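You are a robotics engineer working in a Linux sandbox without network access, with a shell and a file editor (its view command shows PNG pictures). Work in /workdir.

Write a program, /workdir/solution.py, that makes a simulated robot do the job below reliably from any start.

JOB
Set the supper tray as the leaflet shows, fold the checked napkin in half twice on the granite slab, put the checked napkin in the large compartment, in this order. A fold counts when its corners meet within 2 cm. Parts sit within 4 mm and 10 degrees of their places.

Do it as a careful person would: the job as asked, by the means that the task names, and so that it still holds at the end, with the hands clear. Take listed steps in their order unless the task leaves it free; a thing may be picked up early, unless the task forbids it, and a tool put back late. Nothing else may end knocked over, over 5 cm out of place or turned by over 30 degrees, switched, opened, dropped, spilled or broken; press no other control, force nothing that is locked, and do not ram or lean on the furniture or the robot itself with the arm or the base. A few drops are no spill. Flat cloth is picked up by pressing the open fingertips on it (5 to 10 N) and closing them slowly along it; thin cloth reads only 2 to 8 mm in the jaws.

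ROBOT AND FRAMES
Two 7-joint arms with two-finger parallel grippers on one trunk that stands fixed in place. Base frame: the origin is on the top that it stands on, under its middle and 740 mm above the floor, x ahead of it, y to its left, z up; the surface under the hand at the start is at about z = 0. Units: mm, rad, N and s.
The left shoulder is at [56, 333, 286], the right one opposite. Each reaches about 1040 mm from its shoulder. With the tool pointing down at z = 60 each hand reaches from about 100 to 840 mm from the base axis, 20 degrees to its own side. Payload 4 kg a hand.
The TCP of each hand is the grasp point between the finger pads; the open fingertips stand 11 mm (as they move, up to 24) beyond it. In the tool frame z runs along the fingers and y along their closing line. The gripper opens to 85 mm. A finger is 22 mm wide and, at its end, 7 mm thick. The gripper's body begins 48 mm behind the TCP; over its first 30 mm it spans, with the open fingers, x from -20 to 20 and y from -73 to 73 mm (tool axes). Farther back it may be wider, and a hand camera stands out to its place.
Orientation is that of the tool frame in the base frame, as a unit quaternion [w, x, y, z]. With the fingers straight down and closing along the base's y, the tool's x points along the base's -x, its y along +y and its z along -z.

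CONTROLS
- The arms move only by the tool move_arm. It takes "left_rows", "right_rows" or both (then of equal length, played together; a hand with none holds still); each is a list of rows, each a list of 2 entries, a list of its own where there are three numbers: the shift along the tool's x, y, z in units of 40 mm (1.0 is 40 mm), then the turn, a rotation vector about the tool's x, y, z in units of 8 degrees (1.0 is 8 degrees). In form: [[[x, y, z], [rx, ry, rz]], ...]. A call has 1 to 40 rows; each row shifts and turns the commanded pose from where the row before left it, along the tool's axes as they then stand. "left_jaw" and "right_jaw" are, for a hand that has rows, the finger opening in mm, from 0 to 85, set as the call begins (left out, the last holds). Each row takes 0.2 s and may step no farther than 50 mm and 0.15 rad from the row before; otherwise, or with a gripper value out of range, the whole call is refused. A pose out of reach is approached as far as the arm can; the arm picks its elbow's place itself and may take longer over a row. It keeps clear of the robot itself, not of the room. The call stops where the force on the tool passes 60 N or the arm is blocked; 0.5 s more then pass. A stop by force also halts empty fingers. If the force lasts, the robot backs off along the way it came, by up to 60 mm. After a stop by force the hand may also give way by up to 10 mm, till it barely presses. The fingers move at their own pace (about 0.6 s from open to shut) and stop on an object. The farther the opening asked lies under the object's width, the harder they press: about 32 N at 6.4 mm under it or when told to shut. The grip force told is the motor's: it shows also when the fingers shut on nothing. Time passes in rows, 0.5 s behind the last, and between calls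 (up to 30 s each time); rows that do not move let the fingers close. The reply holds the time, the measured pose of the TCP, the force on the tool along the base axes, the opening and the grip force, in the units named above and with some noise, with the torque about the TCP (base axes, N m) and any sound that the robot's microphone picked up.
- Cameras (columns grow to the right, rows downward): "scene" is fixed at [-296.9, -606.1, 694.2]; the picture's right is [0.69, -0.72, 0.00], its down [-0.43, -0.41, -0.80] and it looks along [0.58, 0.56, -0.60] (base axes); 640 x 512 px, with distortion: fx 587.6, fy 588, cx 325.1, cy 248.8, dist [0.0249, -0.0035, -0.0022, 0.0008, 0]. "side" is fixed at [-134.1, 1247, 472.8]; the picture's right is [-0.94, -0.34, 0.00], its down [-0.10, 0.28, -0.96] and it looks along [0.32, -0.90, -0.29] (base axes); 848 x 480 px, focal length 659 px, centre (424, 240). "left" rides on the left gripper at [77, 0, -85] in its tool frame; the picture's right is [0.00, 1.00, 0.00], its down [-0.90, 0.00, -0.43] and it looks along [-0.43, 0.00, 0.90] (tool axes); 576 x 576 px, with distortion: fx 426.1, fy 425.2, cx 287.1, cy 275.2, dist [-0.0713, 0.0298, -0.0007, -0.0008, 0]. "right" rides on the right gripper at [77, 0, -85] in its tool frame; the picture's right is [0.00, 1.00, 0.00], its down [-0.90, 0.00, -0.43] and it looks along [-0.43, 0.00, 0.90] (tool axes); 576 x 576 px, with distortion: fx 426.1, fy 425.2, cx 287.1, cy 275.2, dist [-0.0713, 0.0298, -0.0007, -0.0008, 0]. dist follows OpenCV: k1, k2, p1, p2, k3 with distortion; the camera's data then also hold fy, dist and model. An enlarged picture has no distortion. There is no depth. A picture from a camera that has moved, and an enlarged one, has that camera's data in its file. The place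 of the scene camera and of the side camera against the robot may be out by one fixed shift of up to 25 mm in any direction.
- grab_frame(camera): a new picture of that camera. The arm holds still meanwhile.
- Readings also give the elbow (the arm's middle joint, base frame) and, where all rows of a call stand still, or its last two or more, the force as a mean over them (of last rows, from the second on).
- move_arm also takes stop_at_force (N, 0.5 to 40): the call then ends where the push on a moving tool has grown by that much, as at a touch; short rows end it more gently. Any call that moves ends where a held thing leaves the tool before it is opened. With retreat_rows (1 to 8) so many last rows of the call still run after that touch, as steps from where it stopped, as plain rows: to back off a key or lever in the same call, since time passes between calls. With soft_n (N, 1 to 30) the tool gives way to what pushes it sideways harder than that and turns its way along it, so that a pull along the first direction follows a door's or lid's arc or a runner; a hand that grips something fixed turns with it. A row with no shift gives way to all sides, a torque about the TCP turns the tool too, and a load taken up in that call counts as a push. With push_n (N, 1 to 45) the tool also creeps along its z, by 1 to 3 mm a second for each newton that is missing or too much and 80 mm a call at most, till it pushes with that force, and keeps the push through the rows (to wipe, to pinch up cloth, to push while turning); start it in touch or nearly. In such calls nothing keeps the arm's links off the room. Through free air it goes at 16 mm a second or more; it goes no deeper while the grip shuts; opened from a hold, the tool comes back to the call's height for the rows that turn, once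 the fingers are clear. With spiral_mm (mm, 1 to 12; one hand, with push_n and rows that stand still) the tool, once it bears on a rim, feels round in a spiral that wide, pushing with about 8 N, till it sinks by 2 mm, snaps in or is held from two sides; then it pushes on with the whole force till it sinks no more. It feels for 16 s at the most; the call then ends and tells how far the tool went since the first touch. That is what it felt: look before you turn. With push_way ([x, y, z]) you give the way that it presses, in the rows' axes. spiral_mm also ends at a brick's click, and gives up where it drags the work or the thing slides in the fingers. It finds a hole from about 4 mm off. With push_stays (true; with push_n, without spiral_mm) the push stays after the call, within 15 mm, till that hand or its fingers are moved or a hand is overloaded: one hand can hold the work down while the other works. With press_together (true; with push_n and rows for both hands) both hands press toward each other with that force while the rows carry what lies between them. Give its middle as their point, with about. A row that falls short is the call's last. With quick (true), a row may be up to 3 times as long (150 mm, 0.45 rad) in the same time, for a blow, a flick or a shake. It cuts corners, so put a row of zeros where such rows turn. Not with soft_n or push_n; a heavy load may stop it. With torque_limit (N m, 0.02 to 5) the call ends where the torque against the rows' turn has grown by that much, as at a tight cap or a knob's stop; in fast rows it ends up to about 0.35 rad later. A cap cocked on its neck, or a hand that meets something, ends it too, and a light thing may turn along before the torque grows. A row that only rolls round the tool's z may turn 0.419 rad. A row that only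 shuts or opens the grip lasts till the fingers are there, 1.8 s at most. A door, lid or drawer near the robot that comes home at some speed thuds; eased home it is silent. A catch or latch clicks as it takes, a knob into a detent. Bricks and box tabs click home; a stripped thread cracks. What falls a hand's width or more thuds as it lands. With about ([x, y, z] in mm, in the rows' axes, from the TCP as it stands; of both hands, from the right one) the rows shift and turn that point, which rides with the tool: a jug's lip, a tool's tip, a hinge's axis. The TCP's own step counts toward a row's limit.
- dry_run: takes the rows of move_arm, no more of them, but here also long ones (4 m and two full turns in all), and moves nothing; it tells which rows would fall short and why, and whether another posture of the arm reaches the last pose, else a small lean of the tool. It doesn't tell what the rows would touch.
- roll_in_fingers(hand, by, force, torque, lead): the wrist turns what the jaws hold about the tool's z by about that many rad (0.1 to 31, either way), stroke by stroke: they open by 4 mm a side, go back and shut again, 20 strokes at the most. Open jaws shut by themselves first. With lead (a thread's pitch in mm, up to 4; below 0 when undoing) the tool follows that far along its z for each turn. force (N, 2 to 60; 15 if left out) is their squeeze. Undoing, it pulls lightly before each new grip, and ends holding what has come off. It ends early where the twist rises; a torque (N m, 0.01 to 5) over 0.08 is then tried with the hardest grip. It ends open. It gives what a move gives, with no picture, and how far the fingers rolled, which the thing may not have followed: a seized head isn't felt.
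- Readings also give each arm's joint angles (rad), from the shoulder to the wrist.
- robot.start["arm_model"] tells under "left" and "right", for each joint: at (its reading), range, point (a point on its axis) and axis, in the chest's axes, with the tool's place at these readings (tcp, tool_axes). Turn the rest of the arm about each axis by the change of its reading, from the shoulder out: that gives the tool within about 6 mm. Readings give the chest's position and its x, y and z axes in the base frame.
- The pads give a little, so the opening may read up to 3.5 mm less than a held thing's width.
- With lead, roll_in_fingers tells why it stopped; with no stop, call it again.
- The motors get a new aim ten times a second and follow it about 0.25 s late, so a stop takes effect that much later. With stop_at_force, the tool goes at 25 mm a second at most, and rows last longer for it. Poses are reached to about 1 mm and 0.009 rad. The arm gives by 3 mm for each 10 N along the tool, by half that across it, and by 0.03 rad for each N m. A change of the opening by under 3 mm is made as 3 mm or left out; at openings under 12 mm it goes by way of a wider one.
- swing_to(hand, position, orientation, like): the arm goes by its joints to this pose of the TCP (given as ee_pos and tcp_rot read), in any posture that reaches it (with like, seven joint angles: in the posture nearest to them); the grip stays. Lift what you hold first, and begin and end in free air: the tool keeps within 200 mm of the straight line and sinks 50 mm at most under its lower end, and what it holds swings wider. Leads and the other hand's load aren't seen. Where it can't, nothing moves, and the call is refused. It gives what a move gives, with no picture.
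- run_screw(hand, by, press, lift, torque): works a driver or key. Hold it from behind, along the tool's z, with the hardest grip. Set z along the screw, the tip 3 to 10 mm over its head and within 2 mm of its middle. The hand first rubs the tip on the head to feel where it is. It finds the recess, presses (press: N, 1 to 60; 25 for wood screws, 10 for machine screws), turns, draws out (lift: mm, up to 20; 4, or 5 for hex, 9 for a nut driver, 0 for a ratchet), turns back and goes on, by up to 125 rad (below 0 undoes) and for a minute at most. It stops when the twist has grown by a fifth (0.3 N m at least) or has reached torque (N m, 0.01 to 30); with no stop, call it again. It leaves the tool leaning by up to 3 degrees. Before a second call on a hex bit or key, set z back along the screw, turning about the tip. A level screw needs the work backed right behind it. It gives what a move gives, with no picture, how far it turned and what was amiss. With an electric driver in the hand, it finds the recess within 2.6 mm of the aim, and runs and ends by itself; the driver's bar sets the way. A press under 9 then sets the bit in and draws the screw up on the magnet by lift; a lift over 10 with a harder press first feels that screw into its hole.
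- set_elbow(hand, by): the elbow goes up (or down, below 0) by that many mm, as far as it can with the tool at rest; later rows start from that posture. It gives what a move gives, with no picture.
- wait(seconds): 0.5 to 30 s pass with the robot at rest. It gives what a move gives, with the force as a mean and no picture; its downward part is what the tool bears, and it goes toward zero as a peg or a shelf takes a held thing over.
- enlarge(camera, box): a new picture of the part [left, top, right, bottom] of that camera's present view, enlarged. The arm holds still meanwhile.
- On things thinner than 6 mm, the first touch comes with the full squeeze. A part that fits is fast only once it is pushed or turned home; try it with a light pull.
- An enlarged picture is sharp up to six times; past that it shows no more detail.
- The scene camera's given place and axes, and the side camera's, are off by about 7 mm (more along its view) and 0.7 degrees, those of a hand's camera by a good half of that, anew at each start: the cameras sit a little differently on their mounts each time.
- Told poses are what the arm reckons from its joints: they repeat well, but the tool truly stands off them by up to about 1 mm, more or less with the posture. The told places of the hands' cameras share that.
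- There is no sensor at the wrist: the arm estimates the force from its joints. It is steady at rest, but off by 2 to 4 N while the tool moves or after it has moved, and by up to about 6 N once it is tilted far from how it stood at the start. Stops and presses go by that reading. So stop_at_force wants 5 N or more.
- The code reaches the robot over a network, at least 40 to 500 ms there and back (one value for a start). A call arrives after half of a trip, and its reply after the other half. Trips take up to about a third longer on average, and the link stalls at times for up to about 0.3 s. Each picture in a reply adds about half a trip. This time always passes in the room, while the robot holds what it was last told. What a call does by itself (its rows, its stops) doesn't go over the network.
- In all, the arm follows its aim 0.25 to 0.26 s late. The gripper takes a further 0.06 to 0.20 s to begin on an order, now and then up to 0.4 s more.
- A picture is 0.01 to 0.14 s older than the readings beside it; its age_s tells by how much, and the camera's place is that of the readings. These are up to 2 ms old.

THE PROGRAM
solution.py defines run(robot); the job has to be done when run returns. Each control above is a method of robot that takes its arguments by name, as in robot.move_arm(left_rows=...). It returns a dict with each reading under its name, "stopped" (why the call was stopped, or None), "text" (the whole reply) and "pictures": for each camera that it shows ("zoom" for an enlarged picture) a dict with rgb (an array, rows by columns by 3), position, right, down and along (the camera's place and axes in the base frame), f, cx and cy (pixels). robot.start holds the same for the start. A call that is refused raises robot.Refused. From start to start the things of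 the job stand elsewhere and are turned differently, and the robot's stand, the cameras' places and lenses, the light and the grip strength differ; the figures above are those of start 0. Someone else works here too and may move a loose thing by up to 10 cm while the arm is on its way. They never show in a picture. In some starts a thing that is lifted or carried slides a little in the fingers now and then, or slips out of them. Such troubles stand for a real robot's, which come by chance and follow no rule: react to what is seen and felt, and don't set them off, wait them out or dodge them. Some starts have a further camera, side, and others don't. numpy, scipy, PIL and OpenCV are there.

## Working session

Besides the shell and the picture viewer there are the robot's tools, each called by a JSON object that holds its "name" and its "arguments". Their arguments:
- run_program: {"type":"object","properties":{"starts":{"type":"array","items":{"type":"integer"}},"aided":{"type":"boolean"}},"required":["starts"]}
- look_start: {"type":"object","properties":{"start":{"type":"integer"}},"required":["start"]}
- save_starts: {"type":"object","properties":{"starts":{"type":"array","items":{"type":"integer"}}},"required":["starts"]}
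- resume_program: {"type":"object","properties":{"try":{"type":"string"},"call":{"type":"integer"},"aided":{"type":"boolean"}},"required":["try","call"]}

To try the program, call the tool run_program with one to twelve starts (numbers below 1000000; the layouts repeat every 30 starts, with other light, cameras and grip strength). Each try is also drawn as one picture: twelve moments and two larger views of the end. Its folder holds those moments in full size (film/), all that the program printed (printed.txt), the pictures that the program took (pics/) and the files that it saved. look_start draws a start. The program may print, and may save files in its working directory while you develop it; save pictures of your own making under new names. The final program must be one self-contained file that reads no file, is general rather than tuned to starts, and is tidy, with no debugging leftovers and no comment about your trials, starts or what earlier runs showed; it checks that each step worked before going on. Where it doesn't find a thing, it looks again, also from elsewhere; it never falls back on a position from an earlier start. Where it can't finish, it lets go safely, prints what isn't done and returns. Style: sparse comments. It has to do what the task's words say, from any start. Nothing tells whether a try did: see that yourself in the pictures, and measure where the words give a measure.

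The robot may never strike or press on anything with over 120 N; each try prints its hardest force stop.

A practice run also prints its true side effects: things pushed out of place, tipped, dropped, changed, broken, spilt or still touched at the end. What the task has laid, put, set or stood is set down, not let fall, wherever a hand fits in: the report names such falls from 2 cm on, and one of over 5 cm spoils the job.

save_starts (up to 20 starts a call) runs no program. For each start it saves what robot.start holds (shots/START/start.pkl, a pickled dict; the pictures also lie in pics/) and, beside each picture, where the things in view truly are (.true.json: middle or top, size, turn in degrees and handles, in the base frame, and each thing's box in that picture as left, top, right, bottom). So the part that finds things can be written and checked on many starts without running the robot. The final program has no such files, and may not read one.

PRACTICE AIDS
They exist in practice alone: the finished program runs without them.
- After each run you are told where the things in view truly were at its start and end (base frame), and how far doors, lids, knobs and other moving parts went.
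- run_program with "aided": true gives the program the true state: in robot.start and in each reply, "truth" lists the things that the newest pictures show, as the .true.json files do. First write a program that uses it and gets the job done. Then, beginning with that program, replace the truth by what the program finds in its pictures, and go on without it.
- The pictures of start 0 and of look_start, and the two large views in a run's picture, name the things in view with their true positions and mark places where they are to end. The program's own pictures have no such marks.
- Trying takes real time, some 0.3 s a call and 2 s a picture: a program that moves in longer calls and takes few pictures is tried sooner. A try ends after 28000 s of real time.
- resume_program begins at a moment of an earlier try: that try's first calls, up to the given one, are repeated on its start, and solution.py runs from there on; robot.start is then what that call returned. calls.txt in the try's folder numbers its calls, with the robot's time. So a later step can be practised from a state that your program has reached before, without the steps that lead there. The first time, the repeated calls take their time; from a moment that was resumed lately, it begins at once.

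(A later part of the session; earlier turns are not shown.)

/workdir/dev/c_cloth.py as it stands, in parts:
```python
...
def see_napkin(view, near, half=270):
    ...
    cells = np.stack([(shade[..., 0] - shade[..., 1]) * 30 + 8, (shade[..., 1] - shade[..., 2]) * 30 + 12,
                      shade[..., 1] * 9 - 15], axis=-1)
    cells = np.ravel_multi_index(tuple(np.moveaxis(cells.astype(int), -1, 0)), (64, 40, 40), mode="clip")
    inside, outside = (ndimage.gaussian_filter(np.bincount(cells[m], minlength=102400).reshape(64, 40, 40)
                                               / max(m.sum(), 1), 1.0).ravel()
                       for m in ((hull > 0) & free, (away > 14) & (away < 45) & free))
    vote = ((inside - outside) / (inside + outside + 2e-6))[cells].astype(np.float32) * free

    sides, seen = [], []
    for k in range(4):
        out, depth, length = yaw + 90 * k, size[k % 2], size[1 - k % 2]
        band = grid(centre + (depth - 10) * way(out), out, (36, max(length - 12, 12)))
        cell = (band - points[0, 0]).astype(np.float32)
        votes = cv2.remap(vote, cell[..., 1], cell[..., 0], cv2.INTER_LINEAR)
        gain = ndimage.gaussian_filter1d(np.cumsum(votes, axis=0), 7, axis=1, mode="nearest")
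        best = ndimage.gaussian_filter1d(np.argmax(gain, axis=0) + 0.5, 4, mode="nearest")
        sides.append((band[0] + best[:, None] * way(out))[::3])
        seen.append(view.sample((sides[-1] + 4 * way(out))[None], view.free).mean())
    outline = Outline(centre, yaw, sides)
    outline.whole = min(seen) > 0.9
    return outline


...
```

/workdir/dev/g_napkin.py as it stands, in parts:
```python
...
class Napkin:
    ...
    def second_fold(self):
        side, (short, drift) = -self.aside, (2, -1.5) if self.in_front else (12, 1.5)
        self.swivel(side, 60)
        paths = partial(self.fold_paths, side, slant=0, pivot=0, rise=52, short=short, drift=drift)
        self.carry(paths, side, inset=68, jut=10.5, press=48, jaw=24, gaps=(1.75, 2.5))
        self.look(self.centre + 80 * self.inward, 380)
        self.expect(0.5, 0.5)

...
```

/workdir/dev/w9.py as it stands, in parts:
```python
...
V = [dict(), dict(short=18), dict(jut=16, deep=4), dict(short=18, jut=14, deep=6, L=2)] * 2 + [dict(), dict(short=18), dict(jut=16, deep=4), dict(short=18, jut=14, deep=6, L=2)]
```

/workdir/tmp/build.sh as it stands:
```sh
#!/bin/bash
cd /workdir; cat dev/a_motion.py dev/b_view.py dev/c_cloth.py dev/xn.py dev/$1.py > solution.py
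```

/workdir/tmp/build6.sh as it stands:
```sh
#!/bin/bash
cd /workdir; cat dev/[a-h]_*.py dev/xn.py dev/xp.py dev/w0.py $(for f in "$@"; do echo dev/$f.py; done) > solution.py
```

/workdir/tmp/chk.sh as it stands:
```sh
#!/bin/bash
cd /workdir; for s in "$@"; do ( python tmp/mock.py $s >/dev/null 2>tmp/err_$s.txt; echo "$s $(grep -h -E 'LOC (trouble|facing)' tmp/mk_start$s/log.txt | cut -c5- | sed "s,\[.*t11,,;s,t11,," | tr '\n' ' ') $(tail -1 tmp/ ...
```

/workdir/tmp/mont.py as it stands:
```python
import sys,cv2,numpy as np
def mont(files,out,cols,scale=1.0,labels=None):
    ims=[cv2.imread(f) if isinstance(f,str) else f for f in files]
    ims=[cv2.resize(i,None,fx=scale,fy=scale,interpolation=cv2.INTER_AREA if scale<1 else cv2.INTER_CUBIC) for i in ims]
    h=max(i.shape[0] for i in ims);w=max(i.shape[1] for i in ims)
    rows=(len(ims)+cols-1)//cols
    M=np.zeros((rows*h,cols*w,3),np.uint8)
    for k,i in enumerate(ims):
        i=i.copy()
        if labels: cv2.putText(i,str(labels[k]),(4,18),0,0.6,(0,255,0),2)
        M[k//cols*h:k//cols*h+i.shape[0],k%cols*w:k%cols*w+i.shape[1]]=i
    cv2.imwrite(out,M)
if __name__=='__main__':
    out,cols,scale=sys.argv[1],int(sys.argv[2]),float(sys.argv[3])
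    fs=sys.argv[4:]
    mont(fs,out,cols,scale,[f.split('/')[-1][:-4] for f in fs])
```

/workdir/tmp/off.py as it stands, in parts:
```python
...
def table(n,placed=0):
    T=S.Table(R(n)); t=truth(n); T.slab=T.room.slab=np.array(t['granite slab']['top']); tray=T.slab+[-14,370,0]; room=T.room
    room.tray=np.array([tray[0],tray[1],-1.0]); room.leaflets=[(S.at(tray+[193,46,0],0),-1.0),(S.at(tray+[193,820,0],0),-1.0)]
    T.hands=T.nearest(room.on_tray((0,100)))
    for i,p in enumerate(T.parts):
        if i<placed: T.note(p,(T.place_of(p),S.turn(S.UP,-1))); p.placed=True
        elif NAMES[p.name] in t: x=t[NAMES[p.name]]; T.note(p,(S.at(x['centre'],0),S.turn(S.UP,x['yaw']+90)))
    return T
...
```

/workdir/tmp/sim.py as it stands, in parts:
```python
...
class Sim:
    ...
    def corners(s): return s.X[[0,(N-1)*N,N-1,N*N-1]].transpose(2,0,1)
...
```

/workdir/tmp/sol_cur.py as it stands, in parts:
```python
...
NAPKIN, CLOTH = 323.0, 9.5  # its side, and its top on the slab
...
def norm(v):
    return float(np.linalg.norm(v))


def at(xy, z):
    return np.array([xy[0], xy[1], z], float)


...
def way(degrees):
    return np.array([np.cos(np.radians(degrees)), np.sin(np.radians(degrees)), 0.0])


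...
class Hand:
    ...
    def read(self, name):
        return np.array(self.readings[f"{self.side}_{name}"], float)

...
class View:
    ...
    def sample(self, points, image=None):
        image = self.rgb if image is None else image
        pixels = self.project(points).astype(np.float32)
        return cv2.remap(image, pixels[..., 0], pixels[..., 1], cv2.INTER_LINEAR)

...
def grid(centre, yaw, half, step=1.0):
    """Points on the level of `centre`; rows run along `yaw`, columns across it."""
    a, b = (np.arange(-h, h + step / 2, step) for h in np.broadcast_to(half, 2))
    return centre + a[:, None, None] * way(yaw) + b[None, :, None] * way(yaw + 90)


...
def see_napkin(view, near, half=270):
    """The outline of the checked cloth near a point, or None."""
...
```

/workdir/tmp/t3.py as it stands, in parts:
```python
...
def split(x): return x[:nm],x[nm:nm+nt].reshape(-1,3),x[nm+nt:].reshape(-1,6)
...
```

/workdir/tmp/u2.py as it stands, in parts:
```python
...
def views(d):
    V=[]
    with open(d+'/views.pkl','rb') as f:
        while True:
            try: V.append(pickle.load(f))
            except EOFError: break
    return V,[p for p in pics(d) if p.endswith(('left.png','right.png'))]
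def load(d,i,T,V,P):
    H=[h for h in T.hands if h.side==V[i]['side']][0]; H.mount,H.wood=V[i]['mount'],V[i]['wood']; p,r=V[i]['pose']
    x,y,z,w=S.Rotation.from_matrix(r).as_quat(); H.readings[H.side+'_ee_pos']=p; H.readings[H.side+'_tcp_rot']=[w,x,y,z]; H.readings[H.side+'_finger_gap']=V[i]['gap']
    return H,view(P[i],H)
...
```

```bash
cd /workdir/tmp; cat off.py | head -40; cat > v11.py <<'E'
from u2 import *
from mont import mont
ims=[];lb=[]
for a in sys.argv[3:]:
    s,k=a.split(':'); d=glob.glob('/workdir/runs/%s_start%s'%(sys.argv[1],s))[0]; V,P=views(d); T=table(int(s)); i=int(k)
    H,v=load(d,i,T,V,P); t=V[i]['truth']['checked napkin']; O=S.see_napkin(v,S.at(t['centre'],11.5))
    c=S.at(t['centre'],11.5); G=S.grid(c,0,130); im=cv2.resize(np.clip(v.sample(G)*1.2,0,255).astype(np.uint8)[...,::-1].copy(),None,fx=2,fy=2)
    px=lambda p:tuple(int(x) for x in ((np.array(p)-G[0,0])[1::-1]*2))
    for p in O.points: cv2.circle(im,px(p),1,(255,0,0),-1)
    for p in O.corners: cv2.circle(im,px(p),5,(255,255,0),2)
    for p in t['own_corners']: cv2.circle(im,px(p),3,(0,255,0),-1)
    ims.append(im); lb.append(a)
mont(ims,'/workdir/tmp/m1.png',int(sys.argv[2]),0.8,lb)
E
python v11.py 066 4 16592:-1 16661:-1 16907:-1 16560:-1 16592:-2 16661:-2 16907:-2 16777:-1
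```

```text
"""offline helpers: rebuild a Table from a shot and recorded pictures"""
import pickle,sys,os,json,glob,importlib.util,numpy as np,cv2
np.set_printoptions(precision=1,suppress=True,linewidth=200)
src=''.join(open(f).read() for f in sorted(glob.glob('/workdir/dev/[a-h]_*.py')))
open('/workdir/tmp/sol_cur.py','w').write(src)
spec=importlib.util.spec_from_file_location('sol','/workdir/tmp/sol_cur.py'); S=importlib.util.module_from_spec(spec); spec.loader.exec_module(S)
NAMES = dict(cup='soup cup', cover='soup cup cover', dish='relish dish', salt='salt pot', pepper='pepper pot', spoon='beech soup spoon')
class R:
    class Refused(Exception): pass
    def __init__(s,n): s.start=pickle.load(open('/workdir/shots/%d/start.pkl'%(n%30),'rb'))
def truth(n): return {t['name']:t for c in ('right','left','scene','side') if os.path.exists('/workdir/shots/%d/pics/000_%s.true.json'%(n%30,c)) for t in json.load(open('/workdir/shots/%d/pics/000_%s.true.json'%(n%30,c)))['things']}
def table(n,placed=0):
    T=S.Table(R(n)); t=truth(n); T.slab=T.room.slab=np.array(t['granite slab']['top']); tray=T.slab+[-14,370,0]; room=T.room
    room.tray=np.array([tray[0],tray[1],-1.0]); room.leaflets=[(S.at(tray+[193,46,0],0),-1.0),(S.at(tray+[193,820,0],0),-1.0)]
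    T.hands=T.nearest(room.on_tray((0,100)))
    for i,p in enumerate(T.parts):
        if i<placed: T.note(p,(T.place_of(p),S.turn(S.UP,-1))); p.placed=True
        elif NAMES[p.name] in t: x=t[NAMES[p.name]]; T.note(p,(S.at(x['centre'],0),S.turn(S.UP,x['yaw']+90)))
    return T
def view(path,hand):
    d=json.load(open(path[:-4]+'.json')); d['rgb']=cv2.imread(path)[...,::-1]; return S.View(d,hand)
def pics(d): return sorted([p for p in glob.glob(d+'/pics/*.png') if '/000_' not in p],key=lambda p:int(p.split('/')[-1].split('_')[0]))
```

View /workdir/tmp/m1.png

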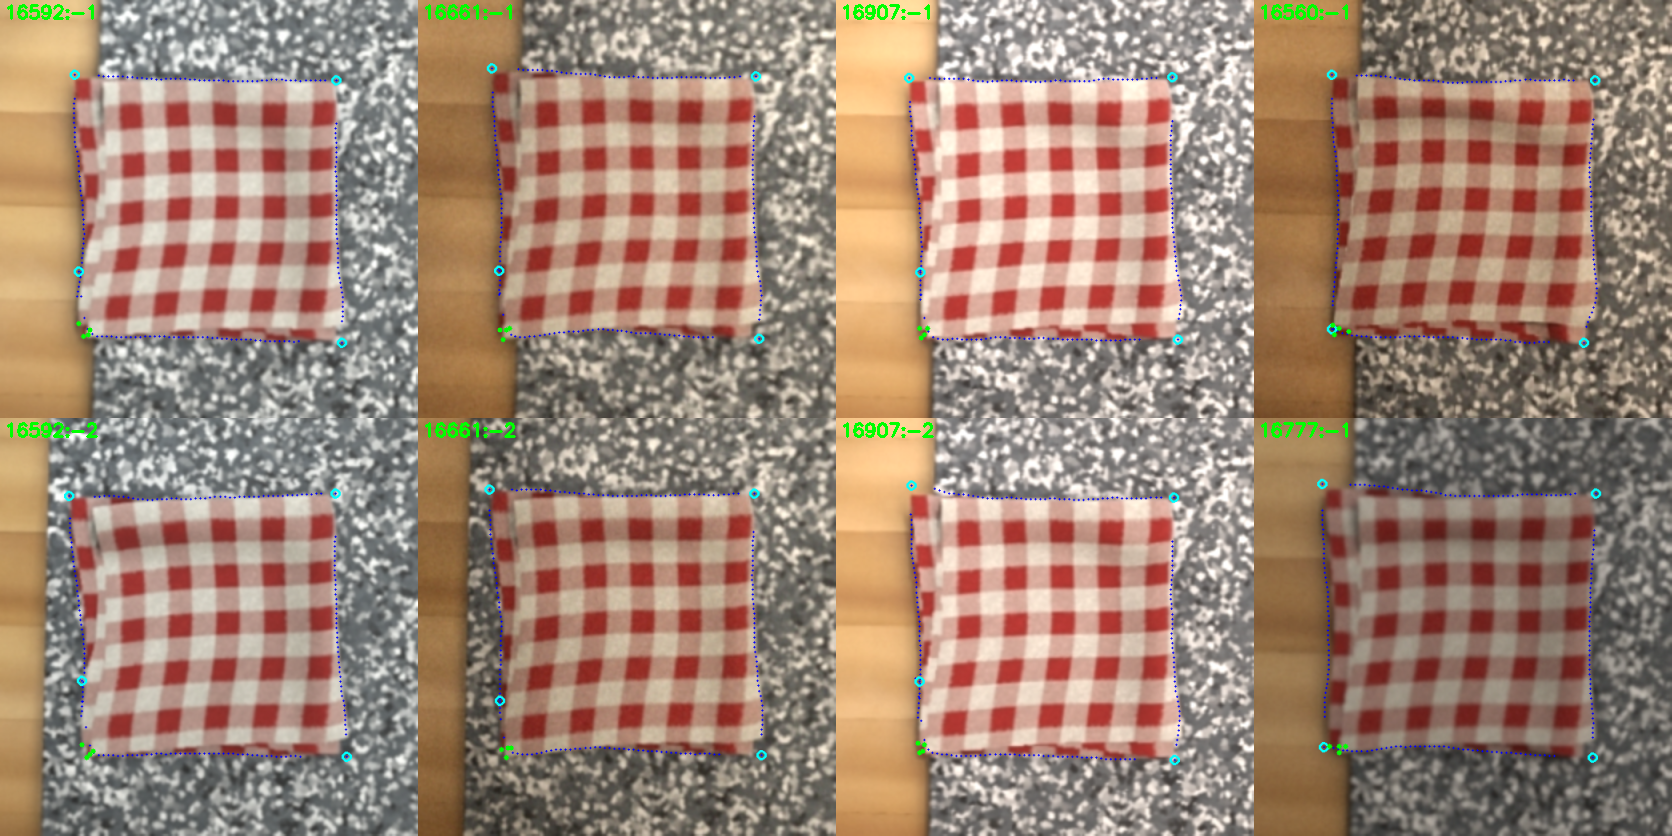

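```bash
cd /workdir/tmp; cat > v12.py <<'E'
from u2 import *
for run in sys.argv[1:]:
  for d in sorted(glob.glob('/workdir/runs/%s_*'%run)):
    n=int(d.split('start')[1]); V,P=views(d); T=table(n); out=[]; front=T.slab[1]<-550
    inward,aside=(S.way(-1),S.way(89)) if front else (S.way(89),S.way(-1))
    idx=[i for i,v in enumerate(V) if v['tag']=='two']
    if not idx: continue
    for i in range(idx[0],len(V)):
        t=V[i]['truth']['checked napkin']; C=np.array(t['own_corners'])
        if V[i]['tag'] in ('end',): out.append('END sp %d'%max(S.norm((a-b)[:2]) for a in C for b in C)); continue
        if V[i]['tag'] not in('one','two','flat'): continue
        H,v=load(d,i,T,V,P); O=S.see_napkin(v,S.at(t['centre'],11.5))
        if O is None: continue
        m=np.median(C,axis=0); c=min(O.corners,key=lambda k:S.norm((k-m)[:2])); e=c-m
        out.append('%d,%d'%(e@-inward,e@aside))
    print(run,n,'F' if front else 'o',' | '.join(out))
E
python v12.py 065 062 064 061
```

```text
065 16200 o -1,4 | 3,-16 | 3,-14 | END sp 99
065 16232 o 2,39 | 3,-38 | 2,-13 | 1,-21 | END sp 98
065 16268 o -2,19 | 4,-38 | 4,-19 | END sp 97
065 16301 o 0,41 | 3,-46 | 2,-43 | END sp 69
065 16333 o -9,0 | 9,10 | 10,10 | END sp 78
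065 16369 o 1,46 | 3,-47 | 2,0 | 2,0 | END sp 17
065 16401 o 1,40 | 2,-41 | 1,0 | 2,-5 | END sp 13
065 16417 o 0,48 | 5,-42 | 3,0 | 4,-7 | END sp 18
065 16441 F -3,-6 | 2,6 | 2,6 | END sp 14
065 16473 F -1,-5 | 3,6 | 1,7 | END sp 8
065 16504 F -3,0 | 3,2 | 3,2 | END sp 8
065 16536 F -4,-7 | 5,7 | 3,3 | END sp 9
062 15143 o -8,1 | 4,4 | 7,5 | END sp 18
062 15150 o -11,-7 | 6,7 | 6,8 | END sp 19 | END sp 47
062 15191 o 9,1 | 5,3 | 6,4 | END sp 13
062 15225 o -4,2 | 4,-1 | 4,-1 | END sp 10
062 15258 o -1,-3 | 1,-1 | 2,2 | END sp 12 | END sp 29
062 15289 o -2,23 | 3,-33 | 4,-20 | 4,-10 | END sp 97
062 15321 o 2,46 | 3,-42 | 3,-7 | 2,-37 | END sp 102
062 15332 o 0,34 | 3,-37 | 1,0 | 3,0 | END sp 17
062 15368 o -13,-3 | 10,0 | 8,1 | END sp 16
062 15403 o -7,0 | 5,-39 | 8,-17 | 7,-34 | 6,-16 | END sp 137
062 15440 o -1,9 | 3,-38 | 4,-12 | END sp 11
062 15457 o -2,33 | 3,-26 | 3,-31 | END sp 96
064 15840 o -7,-5 | 1,7 | 6,5 | END sp 24
064 15872 o -12,-8 | 12,6 | 11,2 | END sp 19 | 9,0 | 7,-2 | 8,0 | END sp 18 | 9,-1 | END sp 21
064 15913 o 1,39 | 2,-35 | 1,-1 | 2,0 | END sp 18 | 2,1 | END sp 18
064 15937 o -4,1 | 3,-15 | 5,6 | 3,-5 | END sp 9 | 3,8 | END sp 14 | 3,8 | END sp 12
064 15983 o 0,0 | 1,-1 | 4,2 | END sp 12 | 4,2 | END sp 11 | 4,2 | END sp 12
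064 16001 o -2,14 | 7,-20 | 8,-7 | END sp 72
064 16028 o 3,37 | 2,-44 | 2,-34 | END sp 119
064 16070 o -8,-3 | 5,4 | 5,3 | END sp 13 | 4,0 | END sp 10 | 2,2 | END sp 8
064 16081 F 0,-7 | 0,7 | 1,7 | END sp 15 | 4,7 | END sp 13 | 6,4 | END sp 10
064 16135 o 2,37 | 0,-15 | 0,-2 | 0,-5 | END sp 11 | 0,7 | END sp 12 | 0,9 | END sp 12
064 16144 F -1,-7 | 1,10 | 2,12 | END sp 16
064 16175 F -3,-8 | 3,13 | 3,13 | 2,13 | 2,14 | 1,13 | 1,13 | 1,12
061 14769 F -5,-4 | 4,3 | 4,1 | END sp 15
061 14802 F -1,-3 | 3,3 | 3,4 | 1,6 | 2,5 | END sp 20
061 14843 o -6,2 | 6,0 | 6,1 | END sp 13
061 14865 o -5,0 | 5,-2 | 6,-4 | END sp 10
061 14890 o -5,19 | 6,-24 | 6,-5 | END sp 10
061 14930 o -5,-7 | 6,0 | 7,5 | END sp 11
061 14947 o -2,45 | 5,-45 | 3,5 | 3,-30 | END sp 16
061 14984 F -3,-4 | 3,4 | 3,4 | END sp 18
061 15022 F -4,-7 | 4,8 | 4,9 | END sp 16
061 15048 o -3,20 | 4,-35 | 1,1 | 2,1 | END sp 18
061 15086 F -2,-3 | 3,2 | 3,4 | END sp 16
061 15107 o -4,0 | 5,0 | 7,-1 | END sp 11
```

```bash
cd /workdir/tmp; cat > v13.py <<'E'
from u2 import *
import pickle
# cache of views for the corner test
rows=[]
for run in sys.argv[1:]:
  for d in sorted(glob.glob('/workdir/runs/%s_*'%run)):
    n=int(d.split('start')[1]); V,P=views(d); T=table(n)
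    for i in range(len(V)):
        if V[i]['tag'] not in('one','two','flat','end'): continue
        t=V[i]['truth']['checked napkin']; C=np.array(t['own_corners']); sp=max(S.norm((a-b)[:2]) for a in C for b in C)
        kind='flat' if sp>400 else 'one' if sp>250 else 'two' if sp<30 else None
        if kind is None or (kind=='flat' and i%3): continue
        H,v=load(d,i,T,V,P); O=S.see_napkin(v,S.at(t['centre'],9.5 if kind=='flat' else 11.5))
        if O is None or not O.whole: continue
        groups={}
        for k in C: groups.setdefault(int(np.argmin([S.norm((k-c)[:2]) for c in O.corners])),[]).append(k)
        for j,ks in groups.items():
            F=np.array([S.way(O.yaw+90*j),S.way(O.yaw+90*j+90)]).T
            e=O.corners[j]@F-(np.array(ks)@F).max(axis=0); rows.append((kind,n,i,*e))
for kind in('flat','one','two'):
    E=np.array([r[3:] for r in rows if r[0]==kind]); a=np.abs(E).max(axis=1)
    print(kind,len(E),'mean',E.mean(axis=0),'pct',np.percentile(a,[50,90,97,100]),[(r[1],r[2],int(r[3]),int(r[4])) for r in rows if r[0]==kind and max(abs(r[3]),abs(r[4]))>9][:14])
E
time python v13.py 065 066 062
```

```text
flat 144 mean [1.2 0.8] pct [2.1 3.6 4.7 7.5] []
one 220 mean [-0.3  0.4] pct [ 2.4  4.1  5.2 10.1] [(15191, 5, -4, -10)]
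two 140 mean [  0.2 -17.6] pct [ 8.6 44.8 48.6 53.4] [(16200, 8, 0, -9), (16200, 10, 0, -21), (16200, 11, 1, -19), (16232, 10, -1, -44), (16232, 12, 0, -44), (16232, 13, 0, -19), (16232, 14, 0, -27), (16268, 10, 0, -21), (16268, 12, 1, -39), (16268, 13, 1, -21), (16301, 10, 0, -43), (16301, 12, -1, -47), (16301, 13, -1, -44), (16333, 10, 0, -10)]
real	0m27.847s
user	0m23.538s
sys	0m5.211s
```

```bash
cd /workdir; python - <<'E'
s=open('dev/c_cloth.py').read()
old='''        best = ndimage.gaussian_filter1d(np.argmax(gain, axis=0) + 0.5, 4, mode="nearest")
'''
new='''        best = np.argmax(gain, axis=0) + 0.5
        index = np.arange(len(best))
        sound = ndimage.minimum_filter1d(np.abs(best - np.median(best)) < 13, 13, mode="nearest")
        if sound.any():
            best = ndimage.gaussian_filter1d(np.interp(index, index[sound], best[sound]), 4, mode="nearest")
'''
assert old in s
open('dev/c_cloth.py','w').write(s.replace(old,new))
E
cd tmp; python v13.py 065 066 062 064 063; python v11.py 066 4 16592:-1 16661:-1 16907:-1 16560:-1 16628:-1 16801:-1 16845:-1 16777:-1
```

```text
flat 240 mean [1.3 0.7] pct [2.2 3.8 4.8 7.5] []
one 372 mean [-0.4  0.3] pct [ 2.5  4.1  4.9 10.1] [(15191, 5, -4, -10)]
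two 285 mean [ 0.6 -2.3] pct [ 2.3  7.2 11.1 16.3] [(16200, 8, 0, -9), (16333, 10, 0, -10), (16401, 14, 0, -11), (16417, 13, 1, -12), (16628, 9, 1, -9), (16628, 13, 0, -9), (16729, 13, 1, -13), (15191, 9, 0, -9), (15289, 13, 1, -16), (15321, 12, 0, -11), (15440, 9, 0, -14), (15937, 12, 0, -12), (16135, 13, -1, -10), (15512, 13, 13, 0)]
```

View /workdir/tmp/m1.png

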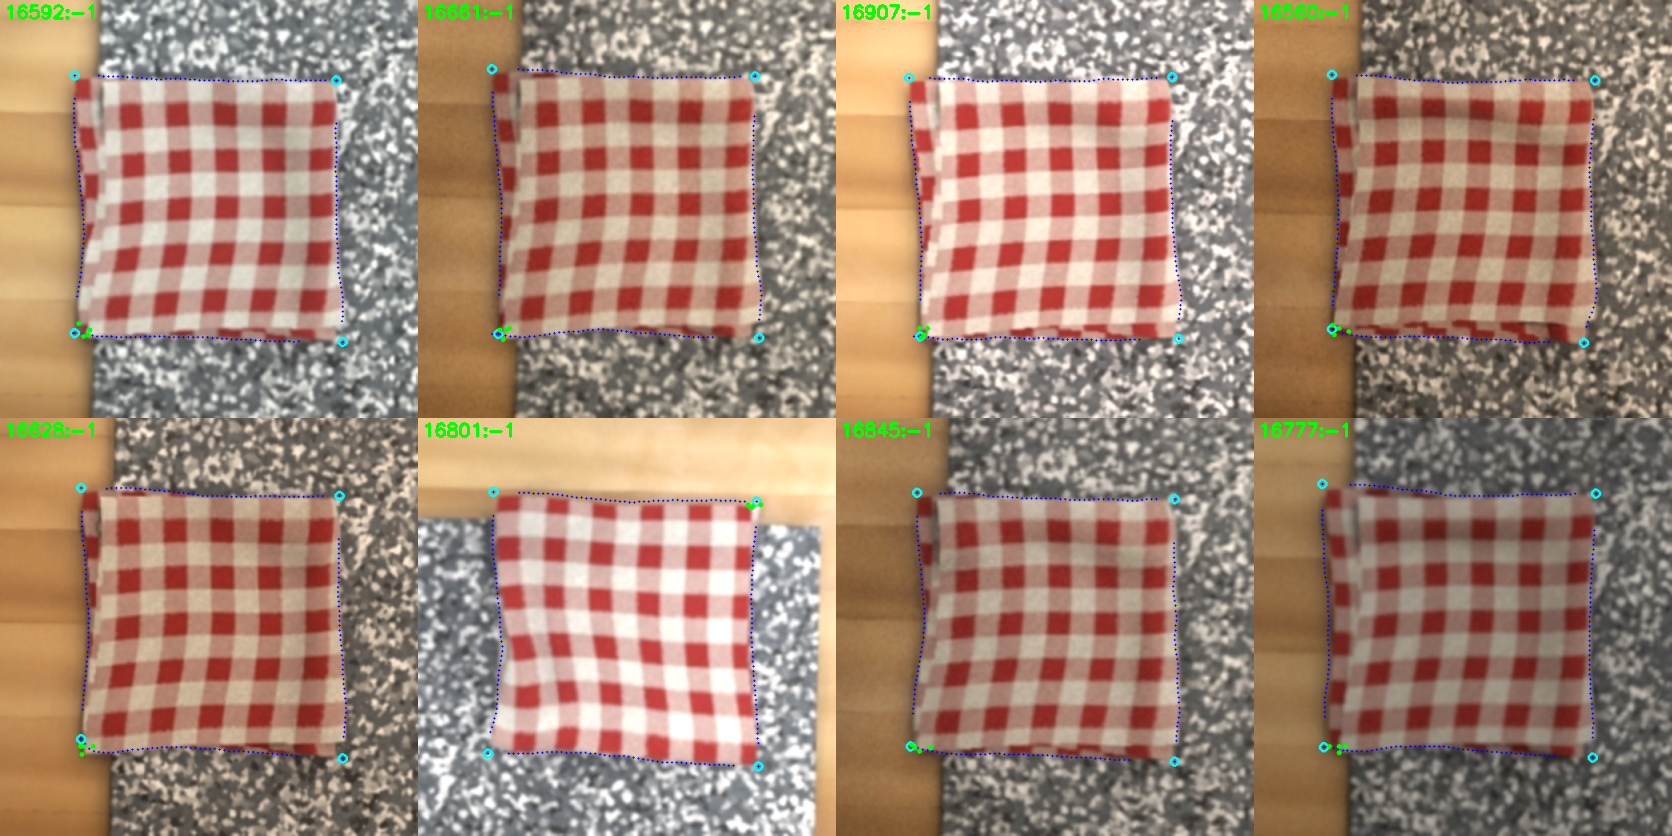

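```bash
cd /workdir; cp dev/c_cloth.py tmp/c_base.py; for v in "13 20" "9 17"; do set -- $v; sed "s/np.median(best)) < 13/np.median(best)) < $1/; s/max(length - 12, 12)/max(length - $2, 12)/" tmp/c_base.py > dev/c_cloth.py; echo $v; (cd tmp; python v13.py 065 066 062 064); done; cp tmp/c_base.py dev/c_cloth.py
```

```text
13 20
flat 192 mean [ 0.2 -0.7] pct [1.9 4.  5.1 7. ] []
one 302 mean [-1.1 -0.2] pct [ 2.5  5.1  6.3 11.9] [(15191, 5, -6, -11)]
two 221 mean [ 0.6 -0.7] pct [1.7 3.3 4.4 6.4] []
9 17
flat 192 mean [ 0.6 -0.3] pct [1.9 4.2 4.8 7. ] []
one 300 mean [-1.1 -0.2] pct [ 2.7  5.   6.1 15.2] [(15191, 5, -6, -15)]
two 221 mean [ 0.6 -1.3] pct [2.1 3.9 5.5 9.1] [(16333, 12, -9, -1), (15191, 9, 2, -9)]
```

```bash
cd /workdir; python - <<'E'
s=open('dev/c_cloth.py').read()
s=s.replace('''    sides, seen = [], []
''','''    sides, seen, trim = [], [], 12 if size.max() > NAPKIN / 3 else 20
''').replace("max(length - 12, 12)","max(length - trim, 12)")
open('dev/c_cloth.py','w').write(s)
s=open('dev/g_napkin.py').read()
s=s.replace("else (12, 1.5)","else (15, 1.5)")
open('dev/g_napkin.py','w').write(s)
E
bash tmp/build6.sh w1; bash tmp/chk.sh 0 2>&1 | tail -3; grep 'TRC' runs/066_start16761/log.txt | head -7| tr -d ' ' | sed 's/TRC//;s/tip/ /;s/\]\[\[/]  [/;s/\],\[/] [/g'; python - <<'E'
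L=[0,2,8,11,13,19,21,7,23,15,20,17]
print([16920+30*i+l for i,l in enumerate(L)])
E
```

```text
0 facing -91  
before [8,0,17]  [18,67,8] [18,67,7] [17,73,9] [12,64,7]]
risen [-16,0,27]  [20,64,9] [18,63,4] [18,70,8] [13,64,5]]
pushed [-20,0,26]  [19,62,10] [18,61,5] [17,69,7] [13,63,6]]
shut [-20,0,26]  [34,61,5] [27,53,-17] [31,71,9] [32,64,-21]]
lift0 [-34,0,43]  [30,62,16] [33,48,-12] [26,71,17] [46,64,-38]]
lift1 [-46,0,60]  [24,64,22] [33,51,-5] [24,71,21] [58,63,-55]]
lift2 [-59,0,77]  [23,64,22] [33,52,-2] [23,71,22] [71,63,-72]]
[16920, 16952, 16988, 17021, 17053, 17089, 17121, 17137, 17183, 17205, 17240, 17267]
```

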